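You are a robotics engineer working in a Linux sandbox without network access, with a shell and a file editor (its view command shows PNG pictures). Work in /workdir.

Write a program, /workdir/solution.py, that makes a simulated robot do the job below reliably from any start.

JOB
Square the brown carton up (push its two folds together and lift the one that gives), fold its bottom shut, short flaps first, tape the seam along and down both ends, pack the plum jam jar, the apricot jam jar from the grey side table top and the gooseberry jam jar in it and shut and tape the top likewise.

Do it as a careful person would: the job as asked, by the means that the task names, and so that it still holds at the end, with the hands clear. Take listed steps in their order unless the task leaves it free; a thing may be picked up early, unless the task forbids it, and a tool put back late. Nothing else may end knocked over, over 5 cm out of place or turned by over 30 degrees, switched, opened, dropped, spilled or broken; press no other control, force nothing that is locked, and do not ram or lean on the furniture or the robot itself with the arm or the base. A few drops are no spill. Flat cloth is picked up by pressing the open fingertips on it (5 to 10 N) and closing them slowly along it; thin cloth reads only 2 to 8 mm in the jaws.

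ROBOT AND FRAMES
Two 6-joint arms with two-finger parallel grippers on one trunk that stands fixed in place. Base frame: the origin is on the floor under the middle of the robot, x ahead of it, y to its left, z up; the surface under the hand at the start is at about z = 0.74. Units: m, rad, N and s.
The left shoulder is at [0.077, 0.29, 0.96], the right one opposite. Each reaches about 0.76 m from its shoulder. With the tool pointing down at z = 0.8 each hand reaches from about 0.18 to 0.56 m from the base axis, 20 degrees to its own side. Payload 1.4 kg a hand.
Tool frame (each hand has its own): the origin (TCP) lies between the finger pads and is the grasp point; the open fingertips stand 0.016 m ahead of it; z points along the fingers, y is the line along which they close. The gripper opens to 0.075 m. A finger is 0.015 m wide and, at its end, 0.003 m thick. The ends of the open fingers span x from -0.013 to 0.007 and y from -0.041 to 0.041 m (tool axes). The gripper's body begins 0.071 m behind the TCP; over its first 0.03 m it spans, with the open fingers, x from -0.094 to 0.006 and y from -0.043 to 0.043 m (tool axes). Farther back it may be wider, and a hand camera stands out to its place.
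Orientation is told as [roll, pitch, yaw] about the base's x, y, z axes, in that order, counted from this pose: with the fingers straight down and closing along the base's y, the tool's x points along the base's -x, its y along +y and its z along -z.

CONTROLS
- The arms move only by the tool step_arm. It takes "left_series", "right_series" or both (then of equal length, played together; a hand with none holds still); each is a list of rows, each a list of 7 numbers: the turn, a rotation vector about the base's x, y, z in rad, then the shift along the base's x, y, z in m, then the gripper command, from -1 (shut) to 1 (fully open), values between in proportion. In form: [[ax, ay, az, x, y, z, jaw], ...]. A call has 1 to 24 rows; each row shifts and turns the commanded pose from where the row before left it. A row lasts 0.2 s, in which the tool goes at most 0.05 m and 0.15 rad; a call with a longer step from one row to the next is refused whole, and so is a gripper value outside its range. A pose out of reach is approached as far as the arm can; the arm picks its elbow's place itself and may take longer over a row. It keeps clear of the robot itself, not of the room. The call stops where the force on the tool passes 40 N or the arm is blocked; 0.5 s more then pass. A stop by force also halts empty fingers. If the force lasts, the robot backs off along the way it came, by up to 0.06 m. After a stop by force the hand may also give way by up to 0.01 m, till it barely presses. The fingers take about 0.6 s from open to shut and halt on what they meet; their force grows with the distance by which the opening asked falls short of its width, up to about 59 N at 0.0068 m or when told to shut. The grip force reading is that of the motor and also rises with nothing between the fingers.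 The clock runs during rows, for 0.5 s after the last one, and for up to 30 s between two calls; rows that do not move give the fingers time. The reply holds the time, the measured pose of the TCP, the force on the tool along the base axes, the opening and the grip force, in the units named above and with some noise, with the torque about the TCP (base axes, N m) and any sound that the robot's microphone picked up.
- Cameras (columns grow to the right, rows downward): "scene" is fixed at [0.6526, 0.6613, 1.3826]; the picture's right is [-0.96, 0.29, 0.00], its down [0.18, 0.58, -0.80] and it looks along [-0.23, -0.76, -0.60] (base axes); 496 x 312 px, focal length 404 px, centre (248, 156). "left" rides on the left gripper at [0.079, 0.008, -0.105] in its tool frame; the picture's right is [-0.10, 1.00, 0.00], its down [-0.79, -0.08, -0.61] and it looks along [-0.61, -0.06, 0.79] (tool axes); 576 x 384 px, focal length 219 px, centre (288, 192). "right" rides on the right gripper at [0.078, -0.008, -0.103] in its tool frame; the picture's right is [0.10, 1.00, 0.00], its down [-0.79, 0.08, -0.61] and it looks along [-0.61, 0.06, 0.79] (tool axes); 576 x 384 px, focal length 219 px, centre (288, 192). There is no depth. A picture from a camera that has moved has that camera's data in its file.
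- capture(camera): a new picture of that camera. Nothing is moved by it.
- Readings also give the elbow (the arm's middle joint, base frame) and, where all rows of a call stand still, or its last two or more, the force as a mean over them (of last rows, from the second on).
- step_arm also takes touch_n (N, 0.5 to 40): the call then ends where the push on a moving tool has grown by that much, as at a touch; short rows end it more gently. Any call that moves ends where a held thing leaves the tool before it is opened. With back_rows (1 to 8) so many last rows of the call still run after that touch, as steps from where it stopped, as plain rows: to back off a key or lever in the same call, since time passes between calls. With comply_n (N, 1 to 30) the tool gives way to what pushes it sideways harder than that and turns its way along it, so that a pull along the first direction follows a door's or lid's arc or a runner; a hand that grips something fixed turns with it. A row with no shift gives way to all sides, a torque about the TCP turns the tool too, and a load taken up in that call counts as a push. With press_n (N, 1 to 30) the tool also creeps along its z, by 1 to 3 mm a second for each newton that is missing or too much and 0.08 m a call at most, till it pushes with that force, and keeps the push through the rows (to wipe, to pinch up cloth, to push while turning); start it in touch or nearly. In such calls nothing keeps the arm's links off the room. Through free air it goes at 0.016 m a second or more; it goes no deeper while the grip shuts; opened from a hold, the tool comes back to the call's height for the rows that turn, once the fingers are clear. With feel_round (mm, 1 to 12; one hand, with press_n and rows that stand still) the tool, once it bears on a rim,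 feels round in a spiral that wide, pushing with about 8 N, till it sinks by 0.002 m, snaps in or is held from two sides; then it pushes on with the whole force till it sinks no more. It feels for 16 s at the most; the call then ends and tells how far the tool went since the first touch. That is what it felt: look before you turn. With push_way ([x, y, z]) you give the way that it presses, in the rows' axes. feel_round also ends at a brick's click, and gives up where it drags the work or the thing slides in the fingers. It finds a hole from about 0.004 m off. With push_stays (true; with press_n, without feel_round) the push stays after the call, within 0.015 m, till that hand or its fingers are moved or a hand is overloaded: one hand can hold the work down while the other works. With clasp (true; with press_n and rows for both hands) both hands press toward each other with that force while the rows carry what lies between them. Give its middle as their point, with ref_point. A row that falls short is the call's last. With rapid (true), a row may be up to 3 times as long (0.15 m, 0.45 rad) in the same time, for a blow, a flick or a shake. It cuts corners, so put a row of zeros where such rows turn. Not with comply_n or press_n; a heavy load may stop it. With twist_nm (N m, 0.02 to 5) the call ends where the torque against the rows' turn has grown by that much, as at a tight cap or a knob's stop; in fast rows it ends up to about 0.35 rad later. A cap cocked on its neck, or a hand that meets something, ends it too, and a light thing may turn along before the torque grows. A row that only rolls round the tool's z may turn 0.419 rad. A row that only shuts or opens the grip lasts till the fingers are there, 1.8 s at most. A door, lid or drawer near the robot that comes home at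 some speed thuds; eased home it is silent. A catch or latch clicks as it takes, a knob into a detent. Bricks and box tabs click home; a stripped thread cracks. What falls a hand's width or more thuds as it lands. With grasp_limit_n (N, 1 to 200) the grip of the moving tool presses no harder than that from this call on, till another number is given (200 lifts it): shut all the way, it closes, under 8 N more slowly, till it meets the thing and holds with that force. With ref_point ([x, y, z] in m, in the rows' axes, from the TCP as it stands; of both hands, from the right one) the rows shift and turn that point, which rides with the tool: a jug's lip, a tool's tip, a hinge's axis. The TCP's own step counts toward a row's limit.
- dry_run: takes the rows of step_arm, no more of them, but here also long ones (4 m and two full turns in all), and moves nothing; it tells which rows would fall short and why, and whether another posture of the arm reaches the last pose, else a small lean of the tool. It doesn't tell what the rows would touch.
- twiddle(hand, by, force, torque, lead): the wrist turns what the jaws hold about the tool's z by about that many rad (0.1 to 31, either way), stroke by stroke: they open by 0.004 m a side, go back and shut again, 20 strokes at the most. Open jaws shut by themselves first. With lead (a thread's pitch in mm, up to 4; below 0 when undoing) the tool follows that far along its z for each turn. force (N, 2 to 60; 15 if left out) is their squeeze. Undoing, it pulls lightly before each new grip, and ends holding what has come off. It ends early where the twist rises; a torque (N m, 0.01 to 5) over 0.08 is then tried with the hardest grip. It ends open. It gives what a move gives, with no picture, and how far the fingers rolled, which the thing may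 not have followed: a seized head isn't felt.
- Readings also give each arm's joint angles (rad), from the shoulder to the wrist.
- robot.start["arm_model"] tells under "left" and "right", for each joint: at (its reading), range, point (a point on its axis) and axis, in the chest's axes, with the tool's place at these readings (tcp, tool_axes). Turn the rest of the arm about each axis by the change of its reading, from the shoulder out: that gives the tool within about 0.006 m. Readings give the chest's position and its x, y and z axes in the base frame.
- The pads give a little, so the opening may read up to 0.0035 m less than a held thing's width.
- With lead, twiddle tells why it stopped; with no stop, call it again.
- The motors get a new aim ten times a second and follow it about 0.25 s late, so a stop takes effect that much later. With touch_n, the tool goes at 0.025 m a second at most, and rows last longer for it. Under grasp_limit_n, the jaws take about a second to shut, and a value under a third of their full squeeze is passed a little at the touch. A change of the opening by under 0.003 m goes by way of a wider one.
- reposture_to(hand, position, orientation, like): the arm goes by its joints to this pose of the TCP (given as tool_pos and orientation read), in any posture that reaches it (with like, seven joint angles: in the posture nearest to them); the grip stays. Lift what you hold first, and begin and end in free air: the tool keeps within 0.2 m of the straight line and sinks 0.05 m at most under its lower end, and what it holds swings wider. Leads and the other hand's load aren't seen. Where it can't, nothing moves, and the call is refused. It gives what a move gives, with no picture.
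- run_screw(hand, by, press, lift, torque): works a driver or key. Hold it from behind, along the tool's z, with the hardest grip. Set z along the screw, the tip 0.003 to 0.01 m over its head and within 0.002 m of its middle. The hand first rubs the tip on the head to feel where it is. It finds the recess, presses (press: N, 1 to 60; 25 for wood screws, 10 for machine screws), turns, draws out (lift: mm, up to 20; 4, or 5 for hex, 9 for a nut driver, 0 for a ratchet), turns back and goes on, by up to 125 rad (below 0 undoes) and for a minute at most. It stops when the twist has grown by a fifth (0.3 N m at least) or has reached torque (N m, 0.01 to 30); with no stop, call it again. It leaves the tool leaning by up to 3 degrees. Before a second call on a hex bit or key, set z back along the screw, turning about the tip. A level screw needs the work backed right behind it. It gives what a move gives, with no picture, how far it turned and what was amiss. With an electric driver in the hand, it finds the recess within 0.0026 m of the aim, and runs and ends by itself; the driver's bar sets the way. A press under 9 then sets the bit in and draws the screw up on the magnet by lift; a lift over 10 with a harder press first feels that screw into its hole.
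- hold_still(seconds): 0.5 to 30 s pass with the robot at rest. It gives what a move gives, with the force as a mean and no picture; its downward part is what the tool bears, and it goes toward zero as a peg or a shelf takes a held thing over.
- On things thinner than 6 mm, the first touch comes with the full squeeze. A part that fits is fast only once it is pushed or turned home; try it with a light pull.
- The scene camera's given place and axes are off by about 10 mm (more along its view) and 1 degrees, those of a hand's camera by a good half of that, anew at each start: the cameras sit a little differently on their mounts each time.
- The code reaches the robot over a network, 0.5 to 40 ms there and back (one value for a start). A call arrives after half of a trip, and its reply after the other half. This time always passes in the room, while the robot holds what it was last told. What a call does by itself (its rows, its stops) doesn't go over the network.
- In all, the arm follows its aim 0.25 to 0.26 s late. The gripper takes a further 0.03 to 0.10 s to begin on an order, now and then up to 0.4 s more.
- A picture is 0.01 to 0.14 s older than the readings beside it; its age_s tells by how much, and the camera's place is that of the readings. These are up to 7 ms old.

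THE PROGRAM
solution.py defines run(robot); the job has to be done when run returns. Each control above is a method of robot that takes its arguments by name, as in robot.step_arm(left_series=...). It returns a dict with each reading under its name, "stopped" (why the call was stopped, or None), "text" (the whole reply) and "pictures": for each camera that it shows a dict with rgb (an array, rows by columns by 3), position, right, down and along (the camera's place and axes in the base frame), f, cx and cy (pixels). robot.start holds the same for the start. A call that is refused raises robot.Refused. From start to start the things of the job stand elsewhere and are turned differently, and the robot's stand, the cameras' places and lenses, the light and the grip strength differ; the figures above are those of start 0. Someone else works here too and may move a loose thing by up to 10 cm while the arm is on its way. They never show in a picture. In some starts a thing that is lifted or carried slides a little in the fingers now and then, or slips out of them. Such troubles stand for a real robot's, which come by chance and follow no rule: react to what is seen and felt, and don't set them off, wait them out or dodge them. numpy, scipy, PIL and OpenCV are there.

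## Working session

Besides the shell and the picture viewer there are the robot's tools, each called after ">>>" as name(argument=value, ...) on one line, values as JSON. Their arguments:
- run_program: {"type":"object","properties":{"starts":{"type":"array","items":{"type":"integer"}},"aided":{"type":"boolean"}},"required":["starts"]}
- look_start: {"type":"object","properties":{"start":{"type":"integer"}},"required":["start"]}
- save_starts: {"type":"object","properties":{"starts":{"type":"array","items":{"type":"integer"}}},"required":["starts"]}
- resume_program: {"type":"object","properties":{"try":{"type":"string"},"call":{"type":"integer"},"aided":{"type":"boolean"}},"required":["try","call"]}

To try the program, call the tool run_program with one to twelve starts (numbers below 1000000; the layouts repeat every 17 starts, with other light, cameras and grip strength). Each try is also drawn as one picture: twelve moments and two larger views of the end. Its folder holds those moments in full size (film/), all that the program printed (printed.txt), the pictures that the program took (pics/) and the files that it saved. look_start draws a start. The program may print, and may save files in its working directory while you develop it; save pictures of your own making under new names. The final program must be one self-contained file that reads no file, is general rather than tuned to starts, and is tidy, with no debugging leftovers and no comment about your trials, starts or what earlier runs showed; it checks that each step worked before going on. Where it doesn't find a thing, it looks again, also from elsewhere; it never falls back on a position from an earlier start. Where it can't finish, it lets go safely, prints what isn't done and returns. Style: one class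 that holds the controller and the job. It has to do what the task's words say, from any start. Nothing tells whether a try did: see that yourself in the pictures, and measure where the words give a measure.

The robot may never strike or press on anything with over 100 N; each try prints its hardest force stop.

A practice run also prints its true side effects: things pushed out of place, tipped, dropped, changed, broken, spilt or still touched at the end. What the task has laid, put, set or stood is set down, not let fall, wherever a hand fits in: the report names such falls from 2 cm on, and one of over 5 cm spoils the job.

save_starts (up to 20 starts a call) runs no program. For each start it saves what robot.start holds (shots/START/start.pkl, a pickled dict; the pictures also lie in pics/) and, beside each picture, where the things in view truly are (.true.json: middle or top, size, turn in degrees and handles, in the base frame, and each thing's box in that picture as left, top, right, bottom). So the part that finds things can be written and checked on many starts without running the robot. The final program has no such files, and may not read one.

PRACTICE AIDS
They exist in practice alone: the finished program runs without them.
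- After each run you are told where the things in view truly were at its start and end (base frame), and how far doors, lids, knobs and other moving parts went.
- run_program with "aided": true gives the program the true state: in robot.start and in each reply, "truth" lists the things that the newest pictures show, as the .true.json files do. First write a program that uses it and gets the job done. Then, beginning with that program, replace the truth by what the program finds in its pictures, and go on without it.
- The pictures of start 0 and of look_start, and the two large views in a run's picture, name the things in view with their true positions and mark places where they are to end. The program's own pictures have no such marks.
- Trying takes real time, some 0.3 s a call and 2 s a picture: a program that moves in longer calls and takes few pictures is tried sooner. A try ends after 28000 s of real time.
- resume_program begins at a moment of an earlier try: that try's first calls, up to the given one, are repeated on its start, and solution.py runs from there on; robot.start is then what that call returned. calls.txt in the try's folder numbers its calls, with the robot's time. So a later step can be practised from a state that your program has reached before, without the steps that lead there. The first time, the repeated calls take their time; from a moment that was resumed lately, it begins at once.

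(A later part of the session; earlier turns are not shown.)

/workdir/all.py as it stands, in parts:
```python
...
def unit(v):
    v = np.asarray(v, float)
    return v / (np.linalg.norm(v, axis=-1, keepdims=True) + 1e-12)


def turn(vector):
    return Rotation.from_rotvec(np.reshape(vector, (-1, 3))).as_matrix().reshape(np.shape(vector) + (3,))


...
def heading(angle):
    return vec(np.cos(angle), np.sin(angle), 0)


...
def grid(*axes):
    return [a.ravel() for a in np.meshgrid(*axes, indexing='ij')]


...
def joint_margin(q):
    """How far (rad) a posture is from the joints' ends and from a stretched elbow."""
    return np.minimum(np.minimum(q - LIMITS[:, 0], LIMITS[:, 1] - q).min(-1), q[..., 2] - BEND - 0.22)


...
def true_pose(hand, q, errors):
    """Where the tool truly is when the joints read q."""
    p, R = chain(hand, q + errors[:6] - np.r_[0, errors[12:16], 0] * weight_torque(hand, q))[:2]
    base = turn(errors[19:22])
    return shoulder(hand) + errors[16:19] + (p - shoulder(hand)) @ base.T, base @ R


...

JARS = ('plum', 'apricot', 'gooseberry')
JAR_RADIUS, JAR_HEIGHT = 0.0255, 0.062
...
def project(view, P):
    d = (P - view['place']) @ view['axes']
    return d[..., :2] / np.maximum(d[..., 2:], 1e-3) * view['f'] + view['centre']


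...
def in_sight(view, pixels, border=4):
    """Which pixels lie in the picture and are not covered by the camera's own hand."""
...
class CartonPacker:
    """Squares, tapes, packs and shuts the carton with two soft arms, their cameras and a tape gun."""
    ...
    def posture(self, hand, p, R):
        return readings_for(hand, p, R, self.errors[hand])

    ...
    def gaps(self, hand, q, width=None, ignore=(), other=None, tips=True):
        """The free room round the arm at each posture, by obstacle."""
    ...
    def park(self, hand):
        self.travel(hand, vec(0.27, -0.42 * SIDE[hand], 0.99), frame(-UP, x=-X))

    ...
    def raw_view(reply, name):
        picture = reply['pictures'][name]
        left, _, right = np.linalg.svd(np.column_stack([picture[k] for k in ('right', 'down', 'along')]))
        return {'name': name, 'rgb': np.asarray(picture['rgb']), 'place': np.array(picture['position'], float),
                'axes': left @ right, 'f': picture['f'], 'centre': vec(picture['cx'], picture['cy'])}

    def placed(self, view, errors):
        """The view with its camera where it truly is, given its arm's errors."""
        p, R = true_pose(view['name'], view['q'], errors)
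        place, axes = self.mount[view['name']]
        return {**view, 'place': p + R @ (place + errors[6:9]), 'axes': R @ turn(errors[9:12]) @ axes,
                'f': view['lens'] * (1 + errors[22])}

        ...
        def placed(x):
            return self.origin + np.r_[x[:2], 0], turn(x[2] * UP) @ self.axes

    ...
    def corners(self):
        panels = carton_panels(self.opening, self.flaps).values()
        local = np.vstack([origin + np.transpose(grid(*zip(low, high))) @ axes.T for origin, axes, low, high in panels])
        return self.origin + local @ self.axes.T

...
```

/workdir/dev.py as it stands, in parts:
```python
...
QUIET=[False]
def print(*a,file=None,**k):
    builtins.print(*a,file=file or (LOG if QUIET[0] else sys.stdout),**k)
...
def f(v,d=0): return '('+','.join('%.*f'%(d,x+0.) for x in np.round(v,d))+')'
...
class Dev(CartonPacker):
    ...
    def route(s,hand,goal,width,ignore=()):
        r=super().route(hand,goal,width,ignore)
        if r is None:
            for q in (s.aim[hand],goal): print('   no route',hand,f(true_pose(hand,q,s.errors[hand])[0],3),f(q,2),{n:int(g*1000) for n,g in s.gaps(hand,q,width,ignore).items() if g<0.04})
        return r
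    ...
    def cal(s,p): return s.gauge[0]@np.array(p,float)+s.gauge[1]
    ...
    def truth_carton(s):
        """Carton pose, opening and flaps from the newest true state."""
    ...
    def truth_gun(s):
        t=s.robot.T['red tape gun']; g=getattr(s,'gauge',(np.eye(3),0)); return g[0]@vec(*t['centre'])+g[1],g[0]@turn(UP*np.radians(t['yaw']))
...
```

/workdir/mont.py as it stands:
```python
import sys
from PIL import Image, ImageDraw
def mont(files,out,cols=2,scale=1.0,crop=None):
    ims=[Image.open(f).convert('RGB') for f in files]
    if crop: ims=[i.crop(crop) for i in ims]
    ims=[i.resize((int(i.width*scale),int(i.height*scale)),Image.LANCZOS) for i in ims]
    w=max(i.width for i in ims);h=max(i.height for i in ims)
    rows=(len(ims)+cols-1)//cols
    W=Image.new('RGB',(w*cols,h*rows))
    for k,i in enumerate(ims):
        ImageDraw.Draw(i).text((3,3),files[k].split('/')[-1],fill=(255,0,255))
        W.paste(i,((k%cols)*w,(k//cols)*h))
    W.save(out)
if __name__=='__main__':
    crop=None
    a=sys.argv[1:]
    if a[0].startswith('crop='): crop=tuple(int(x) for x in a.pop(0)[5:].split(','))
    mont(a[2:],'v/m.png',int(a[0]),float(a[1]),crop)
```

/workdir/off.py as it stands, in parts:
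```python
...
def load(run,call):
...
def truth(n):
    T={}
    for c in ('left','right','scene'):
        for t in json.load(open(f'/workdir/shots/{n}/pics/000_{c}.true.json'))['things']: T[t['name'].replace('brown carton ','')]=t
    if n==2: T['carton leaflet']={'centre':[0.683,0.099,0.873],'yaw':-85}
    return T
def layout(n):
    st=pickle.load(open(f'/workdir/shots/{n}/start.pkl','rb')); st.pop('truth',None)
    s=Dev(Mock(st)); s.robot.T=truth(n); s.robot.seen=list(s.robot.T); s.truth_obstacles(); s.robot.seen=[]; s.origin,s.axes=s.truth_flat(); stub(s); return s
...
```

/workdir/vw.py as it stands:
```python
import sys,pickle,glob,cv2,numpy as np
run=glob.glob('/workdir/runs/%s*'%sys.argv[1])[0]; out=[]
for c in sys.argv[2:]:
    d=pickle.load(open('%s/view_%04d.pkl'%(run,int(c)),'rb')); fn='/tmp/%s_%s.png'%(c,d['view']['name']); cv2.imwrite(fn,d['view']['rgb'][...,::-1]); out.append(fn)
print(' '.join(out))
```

```bash
cd /workdir; for s in 0 3 4 6 2 10; do d=runs/072_start$s; echo $s $(ls -t --time-style=full-iso -l $d/view_*.pkl | sed -n '1p;$p' | awk '{print substr($7,1,8)}') $(ls $d/view_*.pkl | wc -l); done; ls -l --time-style=full-iso runs/072_start4/ck_* | awk '{print substr($7,1,8),$9}'; echo == 10; sed -n '/CK placed/,$p' runs/072_start10/log.txt | cut -c1-150 | grep -v middle | head -22
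```

```text
0 01:57:20 01:50:17 35
3 01:57:47 01:50:16 39
4 02:08:34 01:50:42 73
6 01:54:31 01:50:17 25
2 01:55:24 01:50:17 27
10 01:57:52 01:50:38 39
01:54:49 runs/072_start4/ck_112_207.6.pkl
01:56:40 runs/072_start4/ck_156_289.6.pkl
01:56:40 runs/072_start4/ck_157_290.3.pkl
01:57:43 runs/072_start4/ck_184_346.1.pkl
01:58:30 runs/072_start4/ck_219_384.0.pkl
02:00:25 runs/072_start4/ck_266_497.1.pkl
02:01:41 runs/072_start4/ck_317_555.1.pkl
02:03:12 runs/072_start4/ck_337_603.7.pkl
02:03:59 runs/072_start4/ck_345_625.8.pkl
02:04:25 runs/072_start4/ck_353_639.7.pkl
02:05:47 runs/072_start4/ck_373_685.9.pkl
02:07:09 runs/072_start4/ck_412_754.5.pkl
01:52:53 runs/072_start4/ck_60_116.1.pkl
== 10
CK placed call 111
pin -1.1102230246251565e-16 0.55
hook 0.29999999999999993 0.7 0.0
feel right -0.4
feel left -0.6
[127] |l tip(-19.6,-126.6,5.3) e(0.4,-1.0,-2.0) r0 F(0.0,-0.3,0.4) w0.0
[129] |l tip(-19.9,-114.2,7.1) e(0.1,-0.5,-0.2) r0 F(-0.1,0.7,-0.9) w0.0
     truth 10 res 1.1 moved (1,-1,0) (-0.1,0.0,-0.1) open 2.0 
[132] |l tip(-20.3,-110.0,5.9) e(-0.3,2.1,2.6) r1 F(0.0,0.0,-0.3) w0.0
[133] |l tip(-21.9,-111.2,3.6) e(-1.9,0.9,0.3) r1 F(0.3,0.8,-6.9) w0.0
     truth 10 res 0.9 moved (3,-4,0) (0.0,0.0,-0.7) open 2.0 
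sunk 0.004040846305640451
[137] |r tip(-237.8,-0.2,3.0) e(0.2,-0.2,-1.3) r0 F(2.4,0.0,0.7) w60.2
[137] |l tip(-21.4,-111.4,3.2) e(-1.4,0.8,-0.1) r1 F(0.2,0.8,-7.0) w0.0
[138] |r tip(-231.5,0.7,45.0) e(-1.0,0.7,-2.3) r0 F(3.1,-0.2,-0.4) w60.2
[138] |l tip(-20.1,-110.9,3.3) e(-0.1,1.2,0.0) r1 F(0.0,0.7,-7.0) w0.0
     truth 10 res 1.2 moved (5,0,19) (-6.6,-6.8,1.0) open 11.3 
[141] |r tip(-161.3,-0.3,109.6) e(5.1,-0.3,1.8) r1 F(0.0,0.1,0.0) w60.0
[141] |l tip(-18.1,-113.4,0.1) e(1.9,-1.3,-3.2) r1 F(0.0,0.5,-6.2) w0.0
     truth 10 res 1.1 moved (28,18,0) (0.0,0.0,-0.2) open 2.0 
[144] |r tip(-16.8,1.9,90.6) e(2.7,1.9,-2.1) r1 F(0.5,-0.1,-1.1) w60.0
[144] |l tip(-18.0,-113.3,0.1) e(2.0,-1.2,-3.2) r1 F(0.0,0.5,-6.2) w0.0
```

```bash
cd /workdir; for s in 0 4; do echo == $s;  sed -n '/CK placed/,/CK opened/p' runs/072_start$s/log.txt | cut -c1-150 | grep -v middle | head -19; done
```

```text
== 0
CK placed call 115
pin -1.1102230246251565e-16 0.55
hook -0.10000000000000009 0.3 0.01
feel right -0.9
feel left -2.0
[128] |l tip(-20.4,-128.6,4.2) e(-0.4,-3.1,-1.8) r1 F(0.5,-1.6,2.6) w0.0
[131] |l tip(-21.5,-113.0,6.4) e(-1.5,0.6,0.4) r0 F(0.4,-0.8,1.4) w0.0
     truth 10 res 1.1 moved (2,-4,0) (-0.1,0.0,-0.7) open 2.0 
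[134] |l tip(-21.5,-109.9,4.7) e(-1.5,2.1,2.7) r1 F(0.3,-0.7,0.7) w0.0
[135] |l tip(-20.7,-110.5,2.7) e(-0.7,1.6,0.6) r0 F(0.4,-0.3,-5.8) w0.0
     truth 10 res 1.0 moved (4,-7,0) (-0.1,0.0,-1.2) open 2.0 
sunk 0.003483646455667372
[139] |r tip(-241.3,12.7,1.6) e(-5.2,2.7,-2.3) r2 F(4.1,-0.7,0.5) w60.2
[139] |l tip(-20.9,-110.5,2.6) e(-0.9,1.6,0.5) r0 F(0.4,-0.6,-5.4) w0.0
[140] |r tip(-234.0,13.8,44.6) e(-5.4,3.8,-2.3) r2 F(4.4,-0.9,-1.0) w60.2
[140] |l tip(-20.1,-109.8,2.9) e(-0.1,2.2,0.9) r0 F(0.3,-0.6,-5.5) w0.0
     truth 10 res 0.8 moved (7,-4,11) (-3.9,-3.9,0.0) open 15.1 
[143] |r tip(-176.3,16.2,108.3) e(-11.7,6.2,0.9) r3 F(4.5,-1.5,-3.4) w60.4
[143] |l tip(-19.1,-109.7,2.5) e(0.9,2.4,0.5) r0 F(0.2,-0.9,-5.2) w0.0
== 4
CK placed call 112
pin -1.1102230246251565e-16 0.55
hook -0.30000000000000004 0.3 0.01
feel right 1.1
feel left -1.0
[125] |l tip(-19.8,-125.3,7.4) e(0.2,0.3,0.4) r0 F(0.2,-0.3,0.5) w0.0
[128] |l tip(-20.1,-113.7,7.2) e(-0.1,-0.1,0.2) r0 F(0.4,-0.5,1.4) w0.0
     truth 10 res 0.8 moved (2,-3,0) (-0.1,0.0,-0.9) open 2.0 
[131] |l tip(-20.6,-111.6,5.3) e(-0.6,0.5,2.3) r0 F(0.1,-0.1,0.2) w0.0
[132] |l tip(-20.3,-112.5,3.9) e(-0.3,-0.4,1.0) r0 F(0.2,0.2,-5.6) w0.0
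     truth 10 res 1.2 moved (3,-4,0) (-0.1,0.0,-1.2) open 2.0 
sunk 0.0032318873976301503
[136] |r tip(-242.9,9.6,4.2) e(-4.9,-0.4,-1.7) r1 F(3.4,-0.4,1.6) w60.3
[136] |l tip(-19.7,-112.4,3.8) e(0.3,-0.3,0.9) r1 F(0.1,0.2,-5.6) w0.0
[137] |r tip(-235.3,10.8,45.4) e(-4.8,0.8,-3.5) r2 F(2.6,-0.6,3.7) w60.3
[137] |l tip(-17.4,-111.4,3.7) e(2.6,0.7,0.8) r1 F(-0.2,-0.1,-5.4) w0.0
     truth 10 res 0.7 moved (7,0,16) (-5.5,-5.7,0.3) open 12.5 
[140] |r tip(-175.4,14.3,106.6) e(-8.9,4.3,-2.8) r2 F(2.9,-1.4,0.5) w60.2
[140] |l tip(-15.5,-110.3,3.9) e(4.5,1.8,0.9) r2 F(-0.4,-1.0,-4.1) w0.0
```

```bash
cd /workdir; ls runs/072_start10/view_01[23]* runs/072_start0/view_01[34]*; python3 mont.py 2 1.0 $(python3 vw.py 072_start10 134 139) $(python3 vw.py 072_start0 136 141)
```

```text
runs/072_start0/view_0133.pkl
runs/072_start0/view_0137.pkl
runs/072_start0/view_0142.pkl
runs/072_start0/view_0145.pkl
runs/072_start10/view_0131.pkl
runs/072_start10/view_0135.pklTraceback (most recent call last):
  File "/workdir/vw.py", line 4, in <module>
    d=pickle.load(open('%s/view_%04d.pkl'%(run,int(c)),'rb')); fn='/tmp/%s_%s.png'%(c,d['view']['name']); cv2.imwrite(fn,d['view']['rgb'][...,::-1]); out.append(fn)
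                  ~~~~^^^^^^^^^^^^^^^^^^^^^^^^^^^^^^^^^^^^^^
FileNotFoundError: [Errno 2] No such file or directory: '/workdir/runs/072_start10/view_0134.pkl'
Traceback (most recent call last):
  File "/workdir/vw.py", line 4, in <module>
    d=pickle.load(open('%s/view_%04d.pkl'%(run,int(c)),'rb')); fn='/tmp/%s_%s.png'%(c,d['view']['name']); cv2.imwrite(fn,d['view']['rgb'][...,::-1]); out.append(fn)
                  ~~~~^^^^^^^^^^^^^^^^^^^^^^^^^^^^^^^^^^^^^^
FileNotFoundError: [Errno 2] No such file or directory: '/workdir/runs/072_start0/view_0136.pkl'
Traceback (most recent call last):
  File "/workdir/mont.py", line 18, in <module>
    mont(a[2:],'v/m.png',int(a[0]),float(a[1]),crop)
    ~~~~^^^^^^^^^^^^^^^^^^^^^^^^^^^^^^^^^^^^^^^^^^^^
  File "/workdir/mont.py", line 7, in mont
    w=max(i.width for i in ims);h=max(i.height for i in ims)
ValueError: max() iterable argument is empty
```

```bash
cd /workdir; echo == 4; tail -n 16 runs/072_start4/log.txt | cut -c1-210; echo == 6; tail -n 9 runs/072_start6/log.txt | cut -c1-210; echo == 2; sed -n '/CK calib/,$p' runs/072_start2/log.txt | grep -v '^\[' | cut -c1-150
```

```text
== 4
     jar plum (0,0,0) 0 True
[423] |l tip(87.8,-16.6,403.5) e(2.4,1.2,-0.6) r0 F(1.2,-1.2,1.3) w49.9
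[424] |l tip(73.3,-1.7,390.8) e(-1.9,-6.5,-3.0) r1 F(-0.2,0.9,0.2) w49.9
[427] |l tip(98.8,-12.5,-99.6) e(0.9,5.5,-3.5) r1 F(1.3,-1.4,0.1) w49.9
     jar plum (-3,-1,0) 0 True
[439] |r tip(85.9,-9.7,-97.1) e(1.0,0.6,1.6) r0 F(0.2,1.9,-0.5) w49.9
[440] |r tip(82.6,1.4,-98.4) e(0.5,-3.3,1.3) r0 F(0.3,2.9,-0.5) w49.9
[446] |r tip(-71.7,2.4,88.0) e(-0.2,-0.2,0.1) r0 F(0.5,2.2,-0.5) w49.9
[448] |r tip(-68.4,-2.9,88.6) e(0.1,-0.5,1.0) r0 F(0.5,1.8,-0.6) w49.9
pack apricot 0.056
move apricot left 0.7 (0.592,0.144,0.740) (0.345,-0.253,0.740) 3.68
   [452] STOP stopped in row 9 (left hand): the force on the tool passed its limit at 40 N (the readings are from after the stop); the commanded pose is now the measured one
      gaps left {} (-0.09,0.41,1.59,0.80,1.55,-0.21)
      gaps right {} (-0.42,0.04,1.76,1.30,1.56,-0.45)
FAIL Unfinished('a move was cut short: stopped in row 9 (left hand): the force on the tool passed its limit at 40 N (the readings are from after the stop); the commanded pose is now the measured one') work <gen
calibrated:60 placed:112 opened:156 squared:157 standing:184 short:219 overfolded:266 long:317 half:337 edge:345 down:353 taped:373 flipped:412
== 6
[108] |l tip(194.0,-29.6,28.4) e(-1.6,0.6,-0.6) r0 F(0.1,0.1,-0.6) w49.8
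[109] |l tip(193.8,-33.0,52.2) e(-1.9,0.2,-2.8) r0 F(0.1,0.0,0.1) w49.8
[112] |l tip(417.0,-87.9,29.4) e(-3.0,20.6,0.5) r4 F(0.8,-2.6,0.3) w49.8
drag carton right (0.190,0.110,0.000) -0.00 score 1.60
   [115] STOP stopped in row 4 (left hand): the force on the tool passed its limit at 41 N (the readings are from after the stop); the commanded pose is now the measured one
      gaps left {'plum': 14} (0.22,0.82,1.32,0.77,1.38,-0.07)
      gaps right {} (-0.45,0.04,1.77,1.40,1.59,-0.46)
FAIL Unfinished('a move was cut short: stopped in row 4 (left hand): the force on the tool passed its limit at 41 N (the readings are from after the stop); the commanded pose is now the measured one') work plac
calibrated:57
== 2
CK calibrated call 60
station 29.000000000000004 (0.427,-0.096,0.740) inside 0.118 room 0.147
     gun (439,-239,769) 8.0 0 [[0.349, -0.27, 0.769]] 
drag gun right (0.090,-0.030,0.000) 1.20 score 1.60
     gun (559,-290,769) 76.0 0 [[0.554, -0.385, 0.769]] 
move plum left 0.0 (0.383,0.267,0.740) (0.436,0.335,0.740) 3.69
     jar plum (0,0,0) 0 True
drag carton left (-0.006,0.001,0.000) 0.30 score 1.60
     flat (-3,0,0) (0.0,0.0,-16.2)
drag carton left (-0.006,0.001,0.000) 0.30 score 1.60
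     flat (-3,1,0) (0.0,0.0,-16.2)
drag carton left (-0.006,0.000,0.000) 0.30 score 1.60
     flat (-2,2,0) (0.0,0.0,-16.2)
drag carton left (-0.004,0.000,0.000) 0.20 score 1.60
     flat (-1,1,0) (0.0,0.0,-10.5)
FAIL Unfinished('the flat carton could not be dragged into reach') work place_flat call 135
calibrated:60
```

View /workdir/runs/072_start4/film.png

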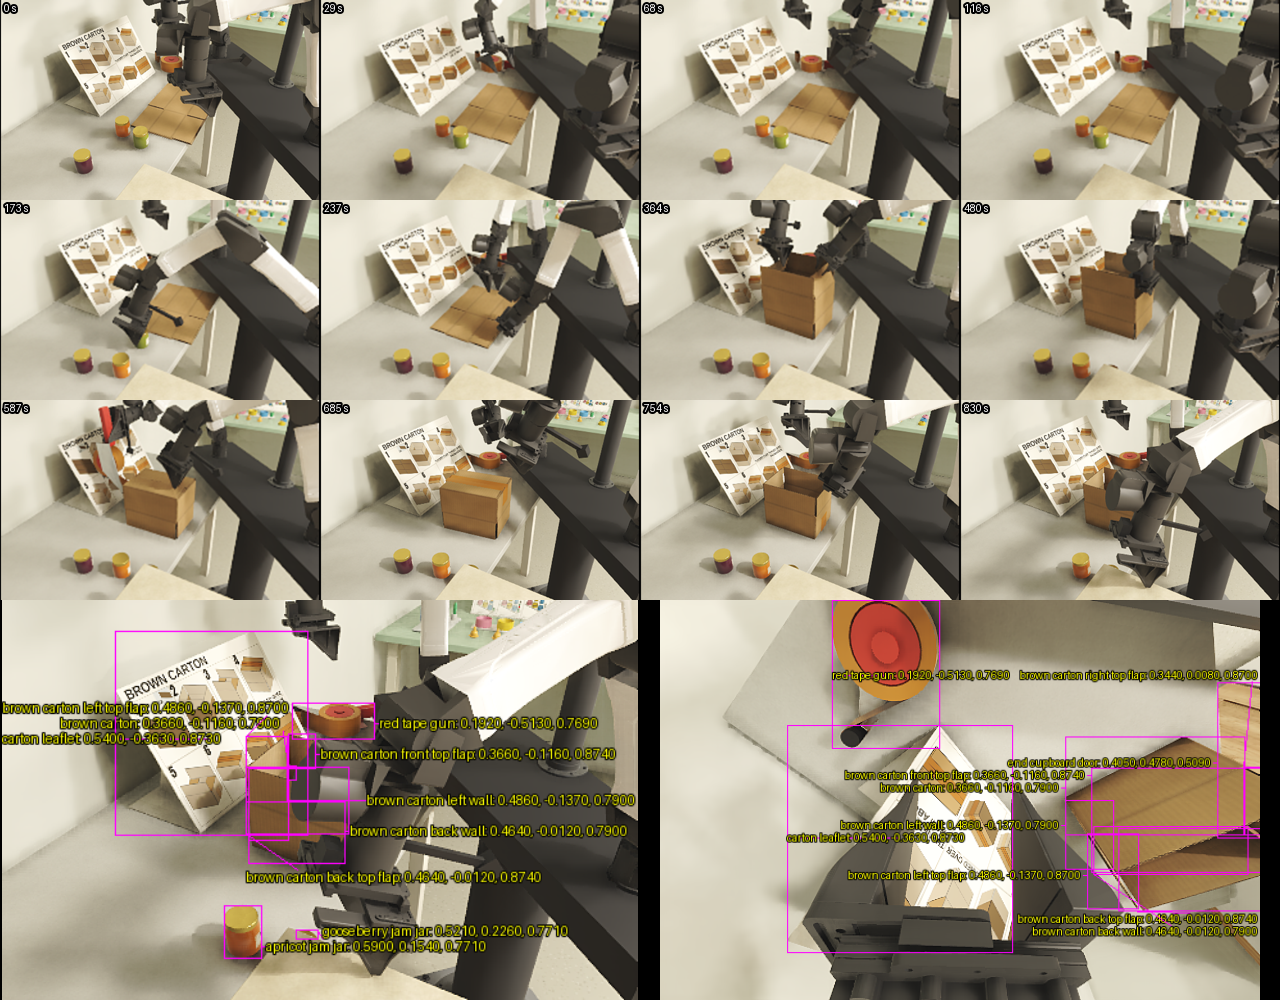

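View /workdir/runs/072_start6/film.png

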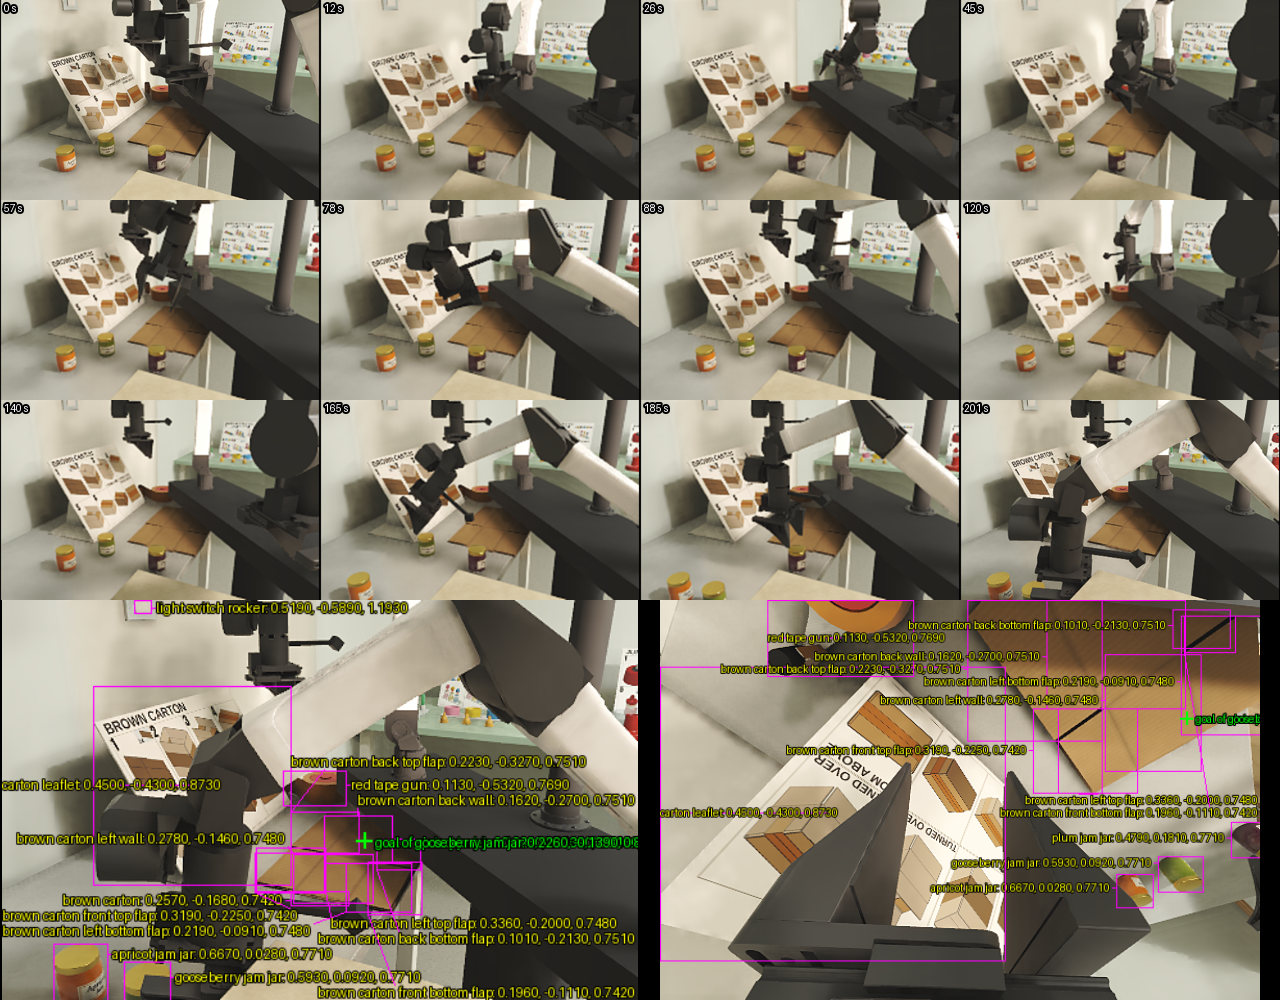

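```bash
cd /workdir; cat > t10.py <<'E'
from off import *
ims=[]
for n in range(17):
    st=pickle.load(open(f'shots/{n}/start.pkl','rb')); v=CartonPacker.raw_view(st,'scene'); T=truth(n)
    # top view at z=0.9 and 0.74
    xs=np.arange(1.0,-0.0,-0.004); ys=np.arange(0.6,-0.7,-0.004); P=np.stack(np.meshgrid(xs,ys,indexing='ij'),-1)
    px=project(v,np.concatenate([P,np.full(P.shape[:2]+(1,),0.9)],-1)).astype(np.float32)-0.5
    im=cv2.remap(v['rgb'],px[...,0],px[...,1],cv2.INTER_LINEAR)[:200,:150].copy()
    for x in (0.4,0.6,0.8): cv2.line(im,(0,int((1-x)/.004)),(149,int((1-x)/.004)),(0,0,255),1)
    for y in (0.2,0.4): cv2.line(im,(int((.6-y)/.004),0),(int((.6-y)/.004),199),(0,0,255),1)
    cv2.putText(im,str(n),(3,15),0,0.5,(255,0,0),2); ims.append(im)
    L=T['carton leaflet']; print(n,f(v['place'],3),f(v['axes'][:,2],2),'leaf',L['centre'][:2],L['yaw'],[ (k,t.get('centre')) for k,t in T.items() if 'cupboard' in k])
ims+=[ims[0]*0]
cv2.imwrite('v/m.png',np.vstack([np.hstack(ims[i:i+9]) for i in (0,9)])[...,::-1])
E
python3 t10.py
```

```text
0 (0.653,0.661,1.383) (-0.23,-0.76,-0.60) leaf [0.632, -0.392] -135.0 []
1 (0.642,0.393,1.451) (-0.19,-0.71,-0.68) leaf [0.632, -0.462] -135.0 []
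2 (0.237,-0.529,1.405) (0.27,0.70,-0.66) leaf [0.683, 0.099] -85 []
3 (0.591,0.420,1.482) (-0.08,-0.74,-0.66) leaf [0.597, -0.568] -135.0 []
4 (0.624,0.718,1.356) (-0.24,-0.81,-0.54) leaf [0.54, -0.363] -136.0 []
5 (0.639,0.382,1.390) (-0.33,-0.71,-0.62) leaf [0.508, -0.559] -134.0 []
6 (0.581,0.613,1.188) (-0.32,-0.88,-0.34) leaf [0.445, -0.421] -133.0 []
7 (0.619,0.485,1.451) (-0.26,-0.68,-0.69) leaf [0.526, -0.427] -135.0 []
8 (0.707,0.501,1.543) (-0.33,-0.65,-0.68) leaf [0.597, -0.498] -135.0 []
9 (0.710,0.480,1.358) (-0.25,-0.79,-0.56) leaf [0.632, -0.462] -135.0 []
10 (0.692,0.300,1.524) (-0.27,-0.63,-0.73) leaf [0.597, -0.568] -135.0 []
11 (0.703,0.482,1.489) (-0.30,-0.58,-0.76) leaf [0.67, -0.292] -131.0 []
12 (0.565,0.488,1.348) (-0.29,-0.76,-0.58) leaf [0.529, -0.408] -134.0 []
13 (0.644,0.451,1.364) (-0.20,-0.79,-0.58) leaf [0.597, -0.568] -135.0 []
14 (0.712,0.442,1.442) (-0.23,-0.70,-0.67) leaf [0.597, -0.498] -135.0 []
15 (0.395,0.545,1.620) (0.02,-0.69,-0.73) leaf [0.526, -0.427] -135.0 []
16 (0.653,0.473,1.370) (-0.18,-0.80,-0.57) leaf [0.563, -0.512] -131.0 []
```

View /workdir/v/m.png

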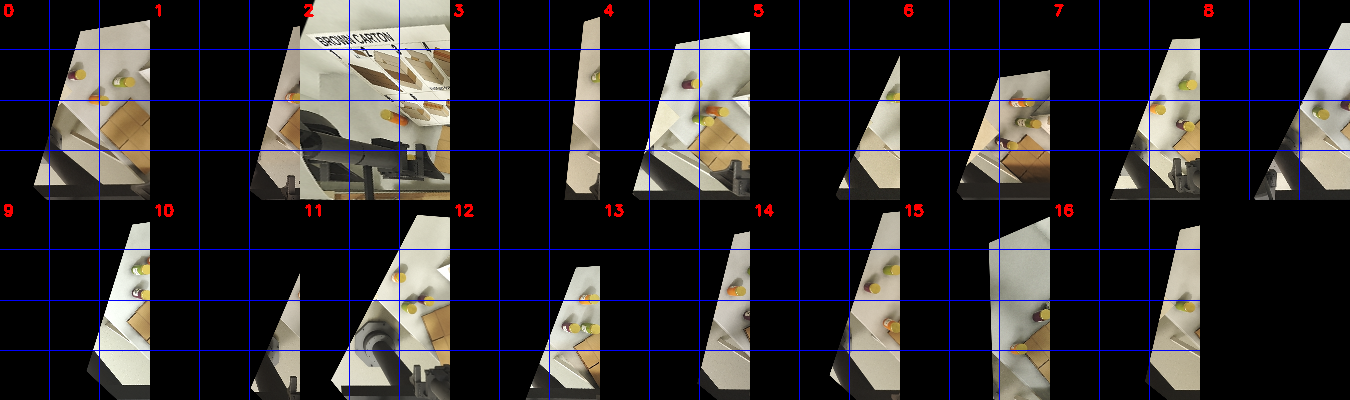

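```bash
cd /workdir; cat > t11.py <<'E'
from off import *
ims=[]
for n in (0,3,4,6,2,10):
    fs=sorted(glob.glob(f'runs/072_start{n}/view_*.pkl')); d=pickle.load(open(fs[-1],'rb')); T=d['T']; L=T['carton leaflet']; M=turn(UP*np.radians(L['yaw'])); foot=vec(*L['centre'][:2],.74)-0.0965*M[:,1]
    print(n,[(k[:22],f((vec(*t.get('centre',t.get('top')))-foot)@M,2)) for k,t in T.items() if not k.endswith(('flap','wall','jar')) and k not in('inside','carton leaflet')])
    xs=np.arange(-0.9,0.7,0.004); ys=np.arange(0.3,-0.9,-0.004); G=np.stack(np.meshgrid(xs,ys),-1)
    for z in (0.74,0.9):
        P=foot+np.concatenate([G,np.full(G.shape[:2]+(1,),z-.74)],-1)@M.T; acc=[]
        for fn in fs:
            e=pickle.load(open(fn,'rb')); v=e['view']
            if v['name']!='scene': v=CartonPacker.placed(type('S',(),{'mount':d['state']['mount']})(),v,d['state']['errors'][v['name']])
            px=project(v,P); ok=in_sight(v,px)&(((P-v['place'])@v['axes'])[...,2]>0.05); px=px.astype(np.float32)-0.5
            im=cv2.remap(v['rgb'],px[...,0],px[...,1],cv2.INTER_LINEAR).astype(np.float32); im[~ok]=np.nan; acc.append(im)
        import warnings; warnings.simplefilter('ignore')
        im=np.nan_to_num(np.nanmedian(acc[:40],0)).astype(np.uint8)
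        for x in (-0.4,0,0.4): cv2.line(im,(int((x+.9)/.004),0),(int((x+.9)/.004),299),(0,0,255),1)
        for y in (0,-0.4): cv2.line(im,(0,int((.3-y)/.004)),(399,int((.3-y)/.004)),(0,0,255),1)
        cv2.putText(im,'%d %.2f'%(n,z),(3,15),0,0.5,(255,0,0),2); ims.append(im)
cv2.imwrite('v/m.png',np.vstack([np.hstack(ims[i:i+4]) for i in (0,4,8)])[...,::-1])
E
python3 t11.py
```

```text
0 [('brown carton', '(-0.07,-0.21,0.00)'), ('red tape gun', '(0.34,-0.15,0.03)'), ('dish cloth', '(-0.70,-0.56,0.18)')]
3 [('brown carton', '(-0.17,-0.19,0.00)'), ('red tape gun', '(0.33,-0.09,0.03)'), ('dish cloth', '(-0.70,-0.56,0.18)'), ('light switch rocker', '(0.07,0.21,0.45)')]
4 [('brown carton', '(-0.05,-0.20,0.05)'), ('red tape gun', '(0.35,-0.04,0.03)'), ('dish cloth', '(-0.68,-0.53,0.18)'), ('light switch rocker', '(0.07,0.24,0.45)'), ('kettle switch', '(-0.85,-0.52,0.20)'), ('end cupboard door', '(-0.49,-0.60,-0.23)')]
6 [('brown carton', '(-0.07,-0.22,0.00)'), ('red tape gun', '(0.30,-0.09,0.03)'), ('light switch rocker', '(0.07,0.25,0.45)'), ('dish cloth', '(-0.74,-0.46,0.18)'), ('kettle switch', '(-0.91,-0.43,0.20)'), ('end cupboard door', '(-0.56,-0.54,-0.23)')]
2 [('red tape gun', '(0.38,-0.06,0.03)'), ('dish cloth', '(-0.67,-0.46,0.18)'), ('brown carton', '(-0.04,-0.16,0.00)')]
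10 [('brown carton', '(-0.13,-0.20,0.00)'), ('red tape gun', '(0.33,-0.12,0.03)'), ('dish cloth', '(-0.70,-0.56,0.18)'), ('end cupboard door', '(-0.50,-0.63,-0.23)'), ('light switch rocker', '(0.07,0.21,0.45)')]
```

View /workdir/v/m.png

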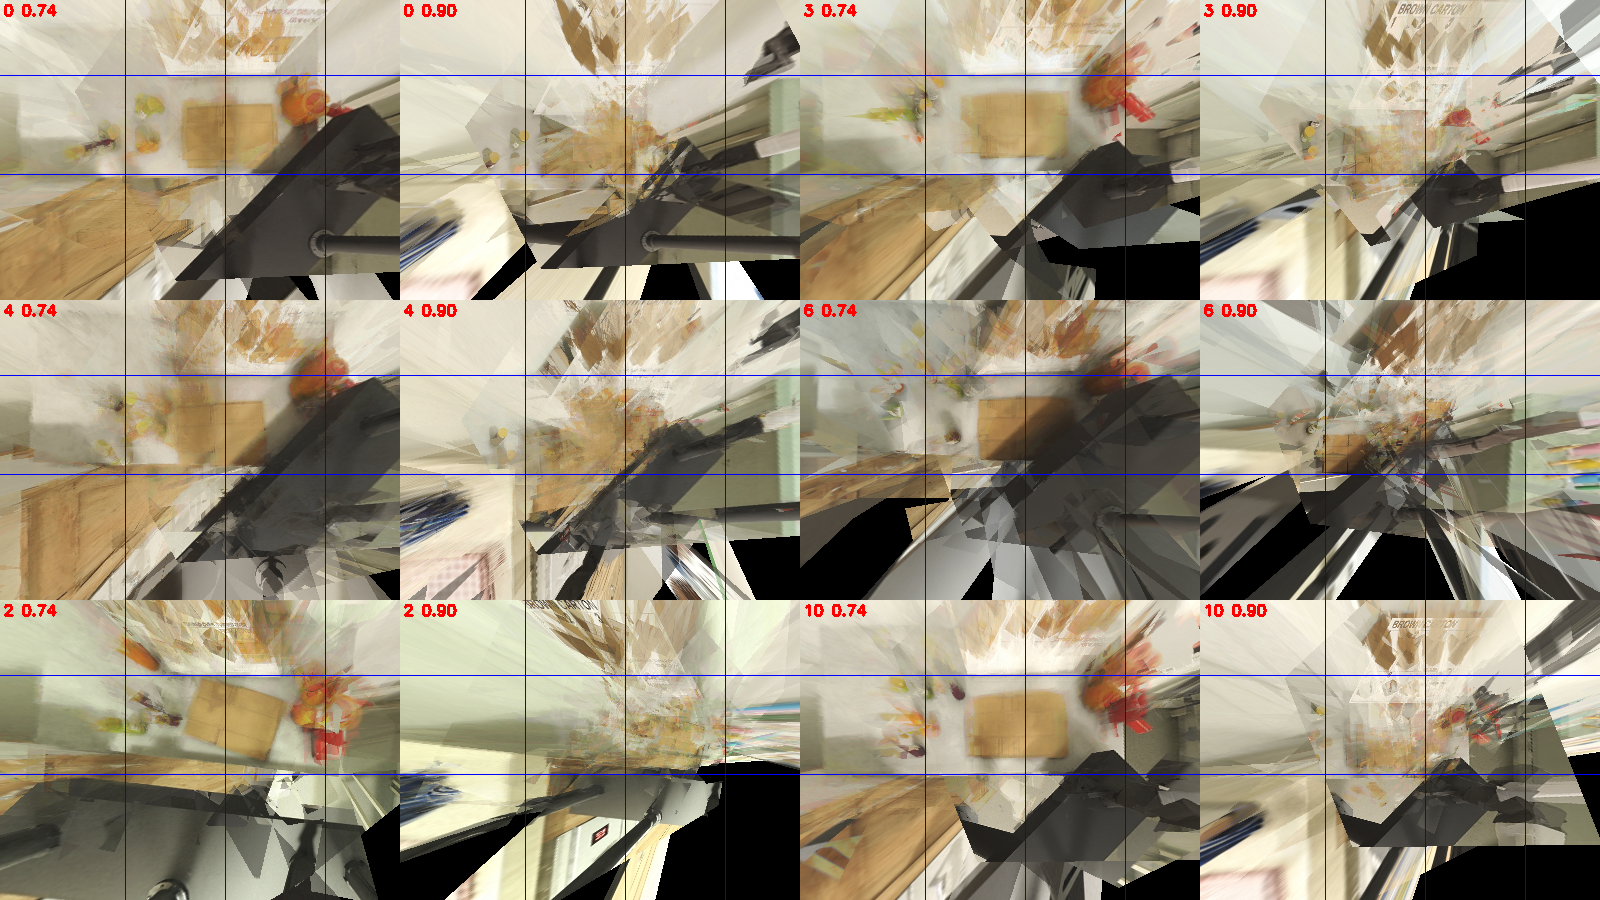

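```bash
cd /workdir; cat > t12.py <<'E'
from off import *
s=load('072_start0',160)
s.robot.seen=[]
goal=vec(0.43,0.66,2.39,-1.21,0.33,-1.68); s.aim['left']=vec(0.77,-0.41,2.26,0.47,1.50,1.56); s.park('right')
p,R=true_pose('left',goal,s.errors['left']); print(f(p,3),f(R[:,2],2),f(R[:,0],2),f(R[:,1],2))
for d in (-R[:,2],UP,unit(UP-R[:,2])):
  for k in (0.02,0.04,0.06,0.1,0.15):
    q=s.posture('left',p+k*d,R); print(f(d,1),k,'%.2f'%joint_margin(q),f(q,2),{n:int(g*1000) for n,g in s.gaps('left',q,0.056).items() if g<0.04})
for seed in range(6):
    s.random=np.random.default_rng(seed); t=time.time(); r=CartonPacker.route(s,'left',goal,0.056); print(r and len(r),'%.1f'%(time.time()-t))
E
python3 t12.py
```

```text
(0.391,0.002,0.886) (-0.11,-0.99,-0.09) (0.99,-0.10,-0.12) (0.11,-0.10,0.99)
(0.1,1.0,0.1) 0.02 0.24 (0.37,0.63,2.41,-1.12,0.28,-1.75) {'carton': 24}
(0.1,1.0,0.1) 0.04 0.19 (0.31,0.58,2.41,-0.97,0.22,-1.87) {'carton': 34}
(0.1,1.0,0.1) 0.06 -0.02 (0.25,0.53,2.39,-0.69,0.17,-2.08) {}
(0.1,1.0,0.1) 0.1 -1.13 (0.12,0.58,2.09,0.58,0.12,3.19) {}
(0.1,1.0,0.1) 0.15 -0.22 (-0.03,0.82,1.79,1.53,0.22,2.28) {}
(0.0,0.0,1.0) 0.02 0.30 (0.43,0.57,2.40,-1.13,0.33,-1.68) {'carton': 7}
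(0.0,0.0,1.0) 0.04 0.30 (0.43,0.49,2.40,-1.05,0.33,-1.68) {'carton': 7}
(0.0,0.0,1.0) 0.06 0.30 (0.43,0.41,2.39,-0.96,0.33,-1.68) {'carton': 22}
(0.0,0.0,1.0) 0.1 0.30 (0.43,0.27,2.36,-0.79,0.33,-1.68) {}
(0.0,0.0,1.0) 0.15 0.30 (0.43,0.12,2.28,-0.56,0.33,-1.68) {}
(0.1,0.7,0.7) 0.02 0.26 (0.39,0.58,2.41,-1.10,0.29,-1.73) {'carton': 17}
(0.1,0.7,0.7) 0.04 0.22 (0.35,0.50,2.42,-0.97,0.26,-1.79) {'carton': 22}
(0.1,0.7,0.7) 0.06 0.18 (0.31,0.41,2.41,-0.79,0.22,-1.88) {'carton': 32}
(0.1,0.7,0.7) 0.1 -0.14 (0.23,0.27,2.32,-0.24,0.15,-2.20) {}
(0.1,0.7,0.7) 0.15 -1.09 (0.12,0.34,1.95,0.99,0.12,3.15) {}
2 2.1
3 1.2
2 1.0
2 2.5
2 1.0
2 2.5
```

```bash
cd /workdir; cat > lv.py <<'E'
import sys,pickle,glob
run=sys.argv[1]; pat=sys.argv[2] if len(sys.argv)>2 else ''
o=[]
for fn in sorted(glob.glob('/workdir/runs/%s*/view_*.pkl'%run)):
    d=pickle.load(open(fn,'rb')); st=' '.join(d['stack'])
    if pat in st: o.append('%d%s'%(int(fn[-8:-4]),'' if len(sys.argv)>3 else d['view']['name'][0]))
print(' '.join(o))
E
python3 lv.py 072_start4 refind_carton; python3 lv.py 072_start4 refind_gun;  python3 lv.py 072_start4 refind_jar; python3 lv.py 072_start4 refind_flat; python3 mont.py 4 0.62 $(python3 vw.py 072_start4 $(python3 lv.py 072_start4 refind_carton | tr ' ' '\n' | grep -v s | tr -d 'lr' | sed -n '1,2p;5,20p'| head -16))
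```

```text
151l 154r 155s 160l 163r 164s 179l 182r 183s 214l 217r 218s 237l 240r 241s 258l 261r 262s 311r 315r 316s 368l 371r 372s 392l 395r 396s 407l 410r 411s
63r 74r 265r
78l 91l 416l 434r
111r
```

View /workdir/v/m.png

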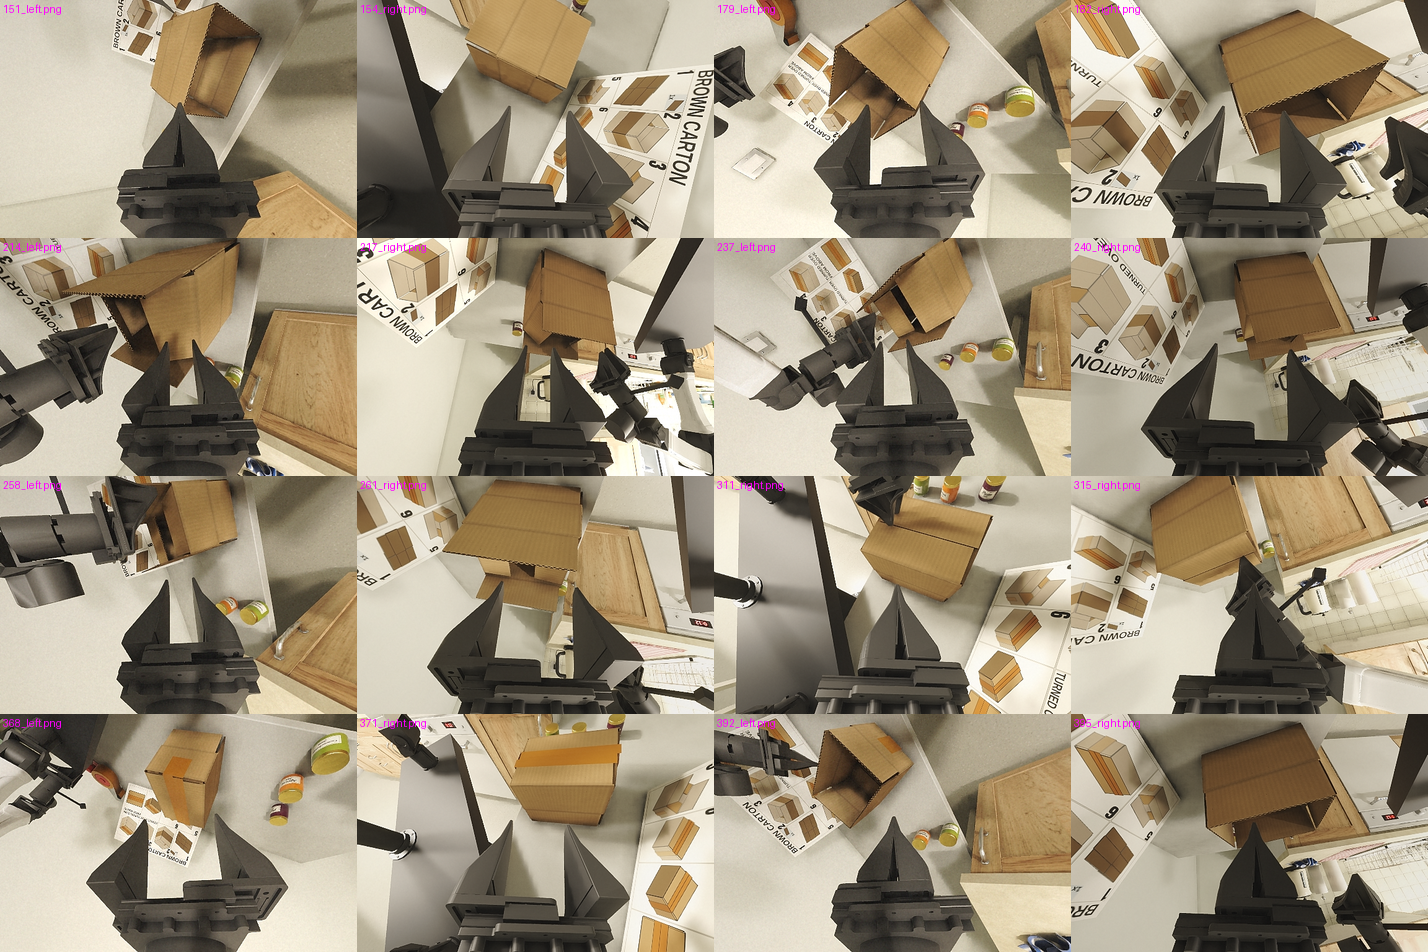

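```bash
cd /workdir; cp -r src bak/src_0220; cat > data.py <<'E'
from off import *
import io,contextlib
QUIET[0]=True
def full(v):
    colour=cv2.GaussianBlur(v['rgb'].astype(np.float32),(0,0),0.5); return {**v,'warm':colour[...,0]-colour[...,2],'grey':colour.mean(2)}
def records(run):
    """views of a run, all placed with the final calibration"""
    R=[]
    for fn in sorted(glob.glob('/workdir/runs/%s/view_*.pkl'%run)):
        d=pickle.load(open(fn,'rb')); d['call']=int(fn[-8:-4]); d['run']=run; R.append(d)
    last=R[-1]
    for d in R:
        d['raw']=d['view']; d['gauge0']=d['gauge']; d['gauge']=last['gauge']
        if d['view']['name']!='scene': d['view']=CartonPacker.placed(type('S',(),{'mount':last['state']['mount']})(),d['view'],last['state']['errors'][d['view']['name']])
    return R
def dev_of(d):
    s=Dev.__new__(Dev); s.__dict__.update({k:(dict(v) if isinstance(v,dict) else v) for k,v in d['state'].items()}); s.gauge=d['gauge']; s.robot=type('R',(),{})(); s.robot.T=d['T']; s.robot.seen=d['seen']; s.obstacles={}; s.random=np.random.default_rng(0); return s
def carton_groups(run):
    G=[]
    for d in records(run):
        if 'refind_carton' in d['stack']:
            if G and G[-1][-1]['view']['name']!='scene' and d['call']-G[-1][-1]['call']<6 and len(G[-1])<3: G[-1].append(d)
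            else: G.append([d])
    out=[]
    for g in G:
        t=dev_of(g[-1]); t.robot.seen=sorted(set(sum([d['seen'] for d in g],[]))); t.truth_carton(); out.append((g,t))
    return out
RUNS=['072_start%d'%n for n in (0,3,4,6,2,10)]
def white(v):
    c=cv2.GaussianBlur(v['rgb'].astype(np.float32),(0,0),0.6)+4; L=np.log(c); a,b=L[...,0]-L[...,1],L[...,1]-L[...,2]
    m=(c[...,1]>90)&(c.max(2)<250)&(np.abs(a)<0.15)&(np.abs(b)<0.3)
    return a-np.median(a[m]),b-np.median(b[m]),c.max(2),(np.median(a[m]),np.median(b[m]),np.median(c.max(2)[m]))
def mask_of(v,pieces):
    m=np.zeros(v['rgb'].shape[:2],np.uint8)
    for P in pieces:
        if ((P-v['place'])@v['axes'])[:,2].min()>0.03: cv2.fillConvexPoly(m,cv2.convexHull(np.round((project(v,P)-.5)*16).astype(np.int32)),1,8,4)
    return m
def cyl(c,r,z0,z1): return np.array([c+r*heading(a)+z*UP for a in np.arange(12)*np.pi/6 for z in (z0,z1)])
E
cat > t13.py <<'E'
from data import *
S={k:[] for k in ('carton','ring','lid','plum','apricot','gooseberry','roll','hub','handle','fingers')}; W=[]
for run in RUNS+['071_start0']:
    for g,t in carton_groups(run):
        for d in g:
            v=d['view']
            if v['name']=='scene': continue
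            a,b,c,w=white(v); m=mask_of(v,t.corners().reshape(-1,8,3)); F=np.dstack([a,b,c])
            S['carton'].append(F[cv2.erode(m,np.ones((7,7)))>0][::7]); S['ring'].append(F[(cv2.dilate(m,np.ones((15,15)))>0)&(cv2.dilate(m,np.ones((5,5)))==0)][::2]); S['fingers'].append(F[300:330,230:350].reshape(-1,3)[::5])
    for d in records(run):
        v=d['view']; s=dev_of(d)
        if v['name']=='scene': W.append(white(v)[3]); continue
        a,b,c,w=white(v); F=np.dstack([a,b,c]); W.append(w)
        for n in JARS:
            if n+' jam jar' in d['seen']:
                p=s.cal(d['T'][n+' jam jar']['centre'])-0.031*UP; lid=mask_of(v,[cyl(p,0.026,0.048,0.063)])
                S['lid'].append(F[mask_of(v,[cyl(p,0.018,0.061,0.062)])>0]); S[n].append(F[(mask_of(v,[cyl(p,0.021,0.004,0.05)])>0)&(lid==0)])
        if 'red tape gun' in d['seen'] and not any(d['state']['held'].values()):
            p,A=s.truth_gun(); r=p+A@ROLL; hub=mask_of(v,[cyl(r,0.04,0.02,0.03)])
            S['hub'].append(F[mask_of(v,[cyl(r,0.028,0.025,0.026)])>0][::2]); S['roll'].append(F[(mask_of(v,[cyl(r,0.05,-0.02,0.022)])>0)&(hub==0)][::3])
            S['handle'].append(F[mask_of(v,[p+np.transpose(grid((-0.148,-0.04),(-0.026,-0.01),(0,0.015)))@A.T])>0])
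W=np.array(W); print('white',f(W.min(0),2),f(W.max(0),2))
ims=[]
for k,x in S.items():
    x=np.vstack(x); H=np.histogram2d(x[:,1],x[:,0],bins=(130,100),range=((-0.6,2.0),(-0.5,1.5)))[0][::-1]; im=cv2.applyColorMap((255*np.log1p(H/H.max()*300)/np.log(301)).astype(np.uint8),cv2.COLORMAP_INFERNO); im=cv2.resize(im,None,fx=3,fy=3,interpolation=0)
    for a in (0,0.5,1): cv2.line(im,(int((a+.5)*150),0),(int((a+.5)*150),389),(90,160,90))
    for b in (0,0.5,1,1.5): cv2.line(im,(0,int((2-b)*150)),(299,int((2-b)*150)),(90,160,90))
    cv2.putText(im,k,(150,20),0,0.6,(255,255,255),1); ims.append(im); print(k,len(x),'value',f(np.percentile(x[:,2],(1,10,50,90,99))))
cv2.imwrite('v/m.png',np.vstack([np.hstack(ims[:5]),np.hstack(ims[5:])]))
E
python3 t13.py
```

```text
(no output)
```

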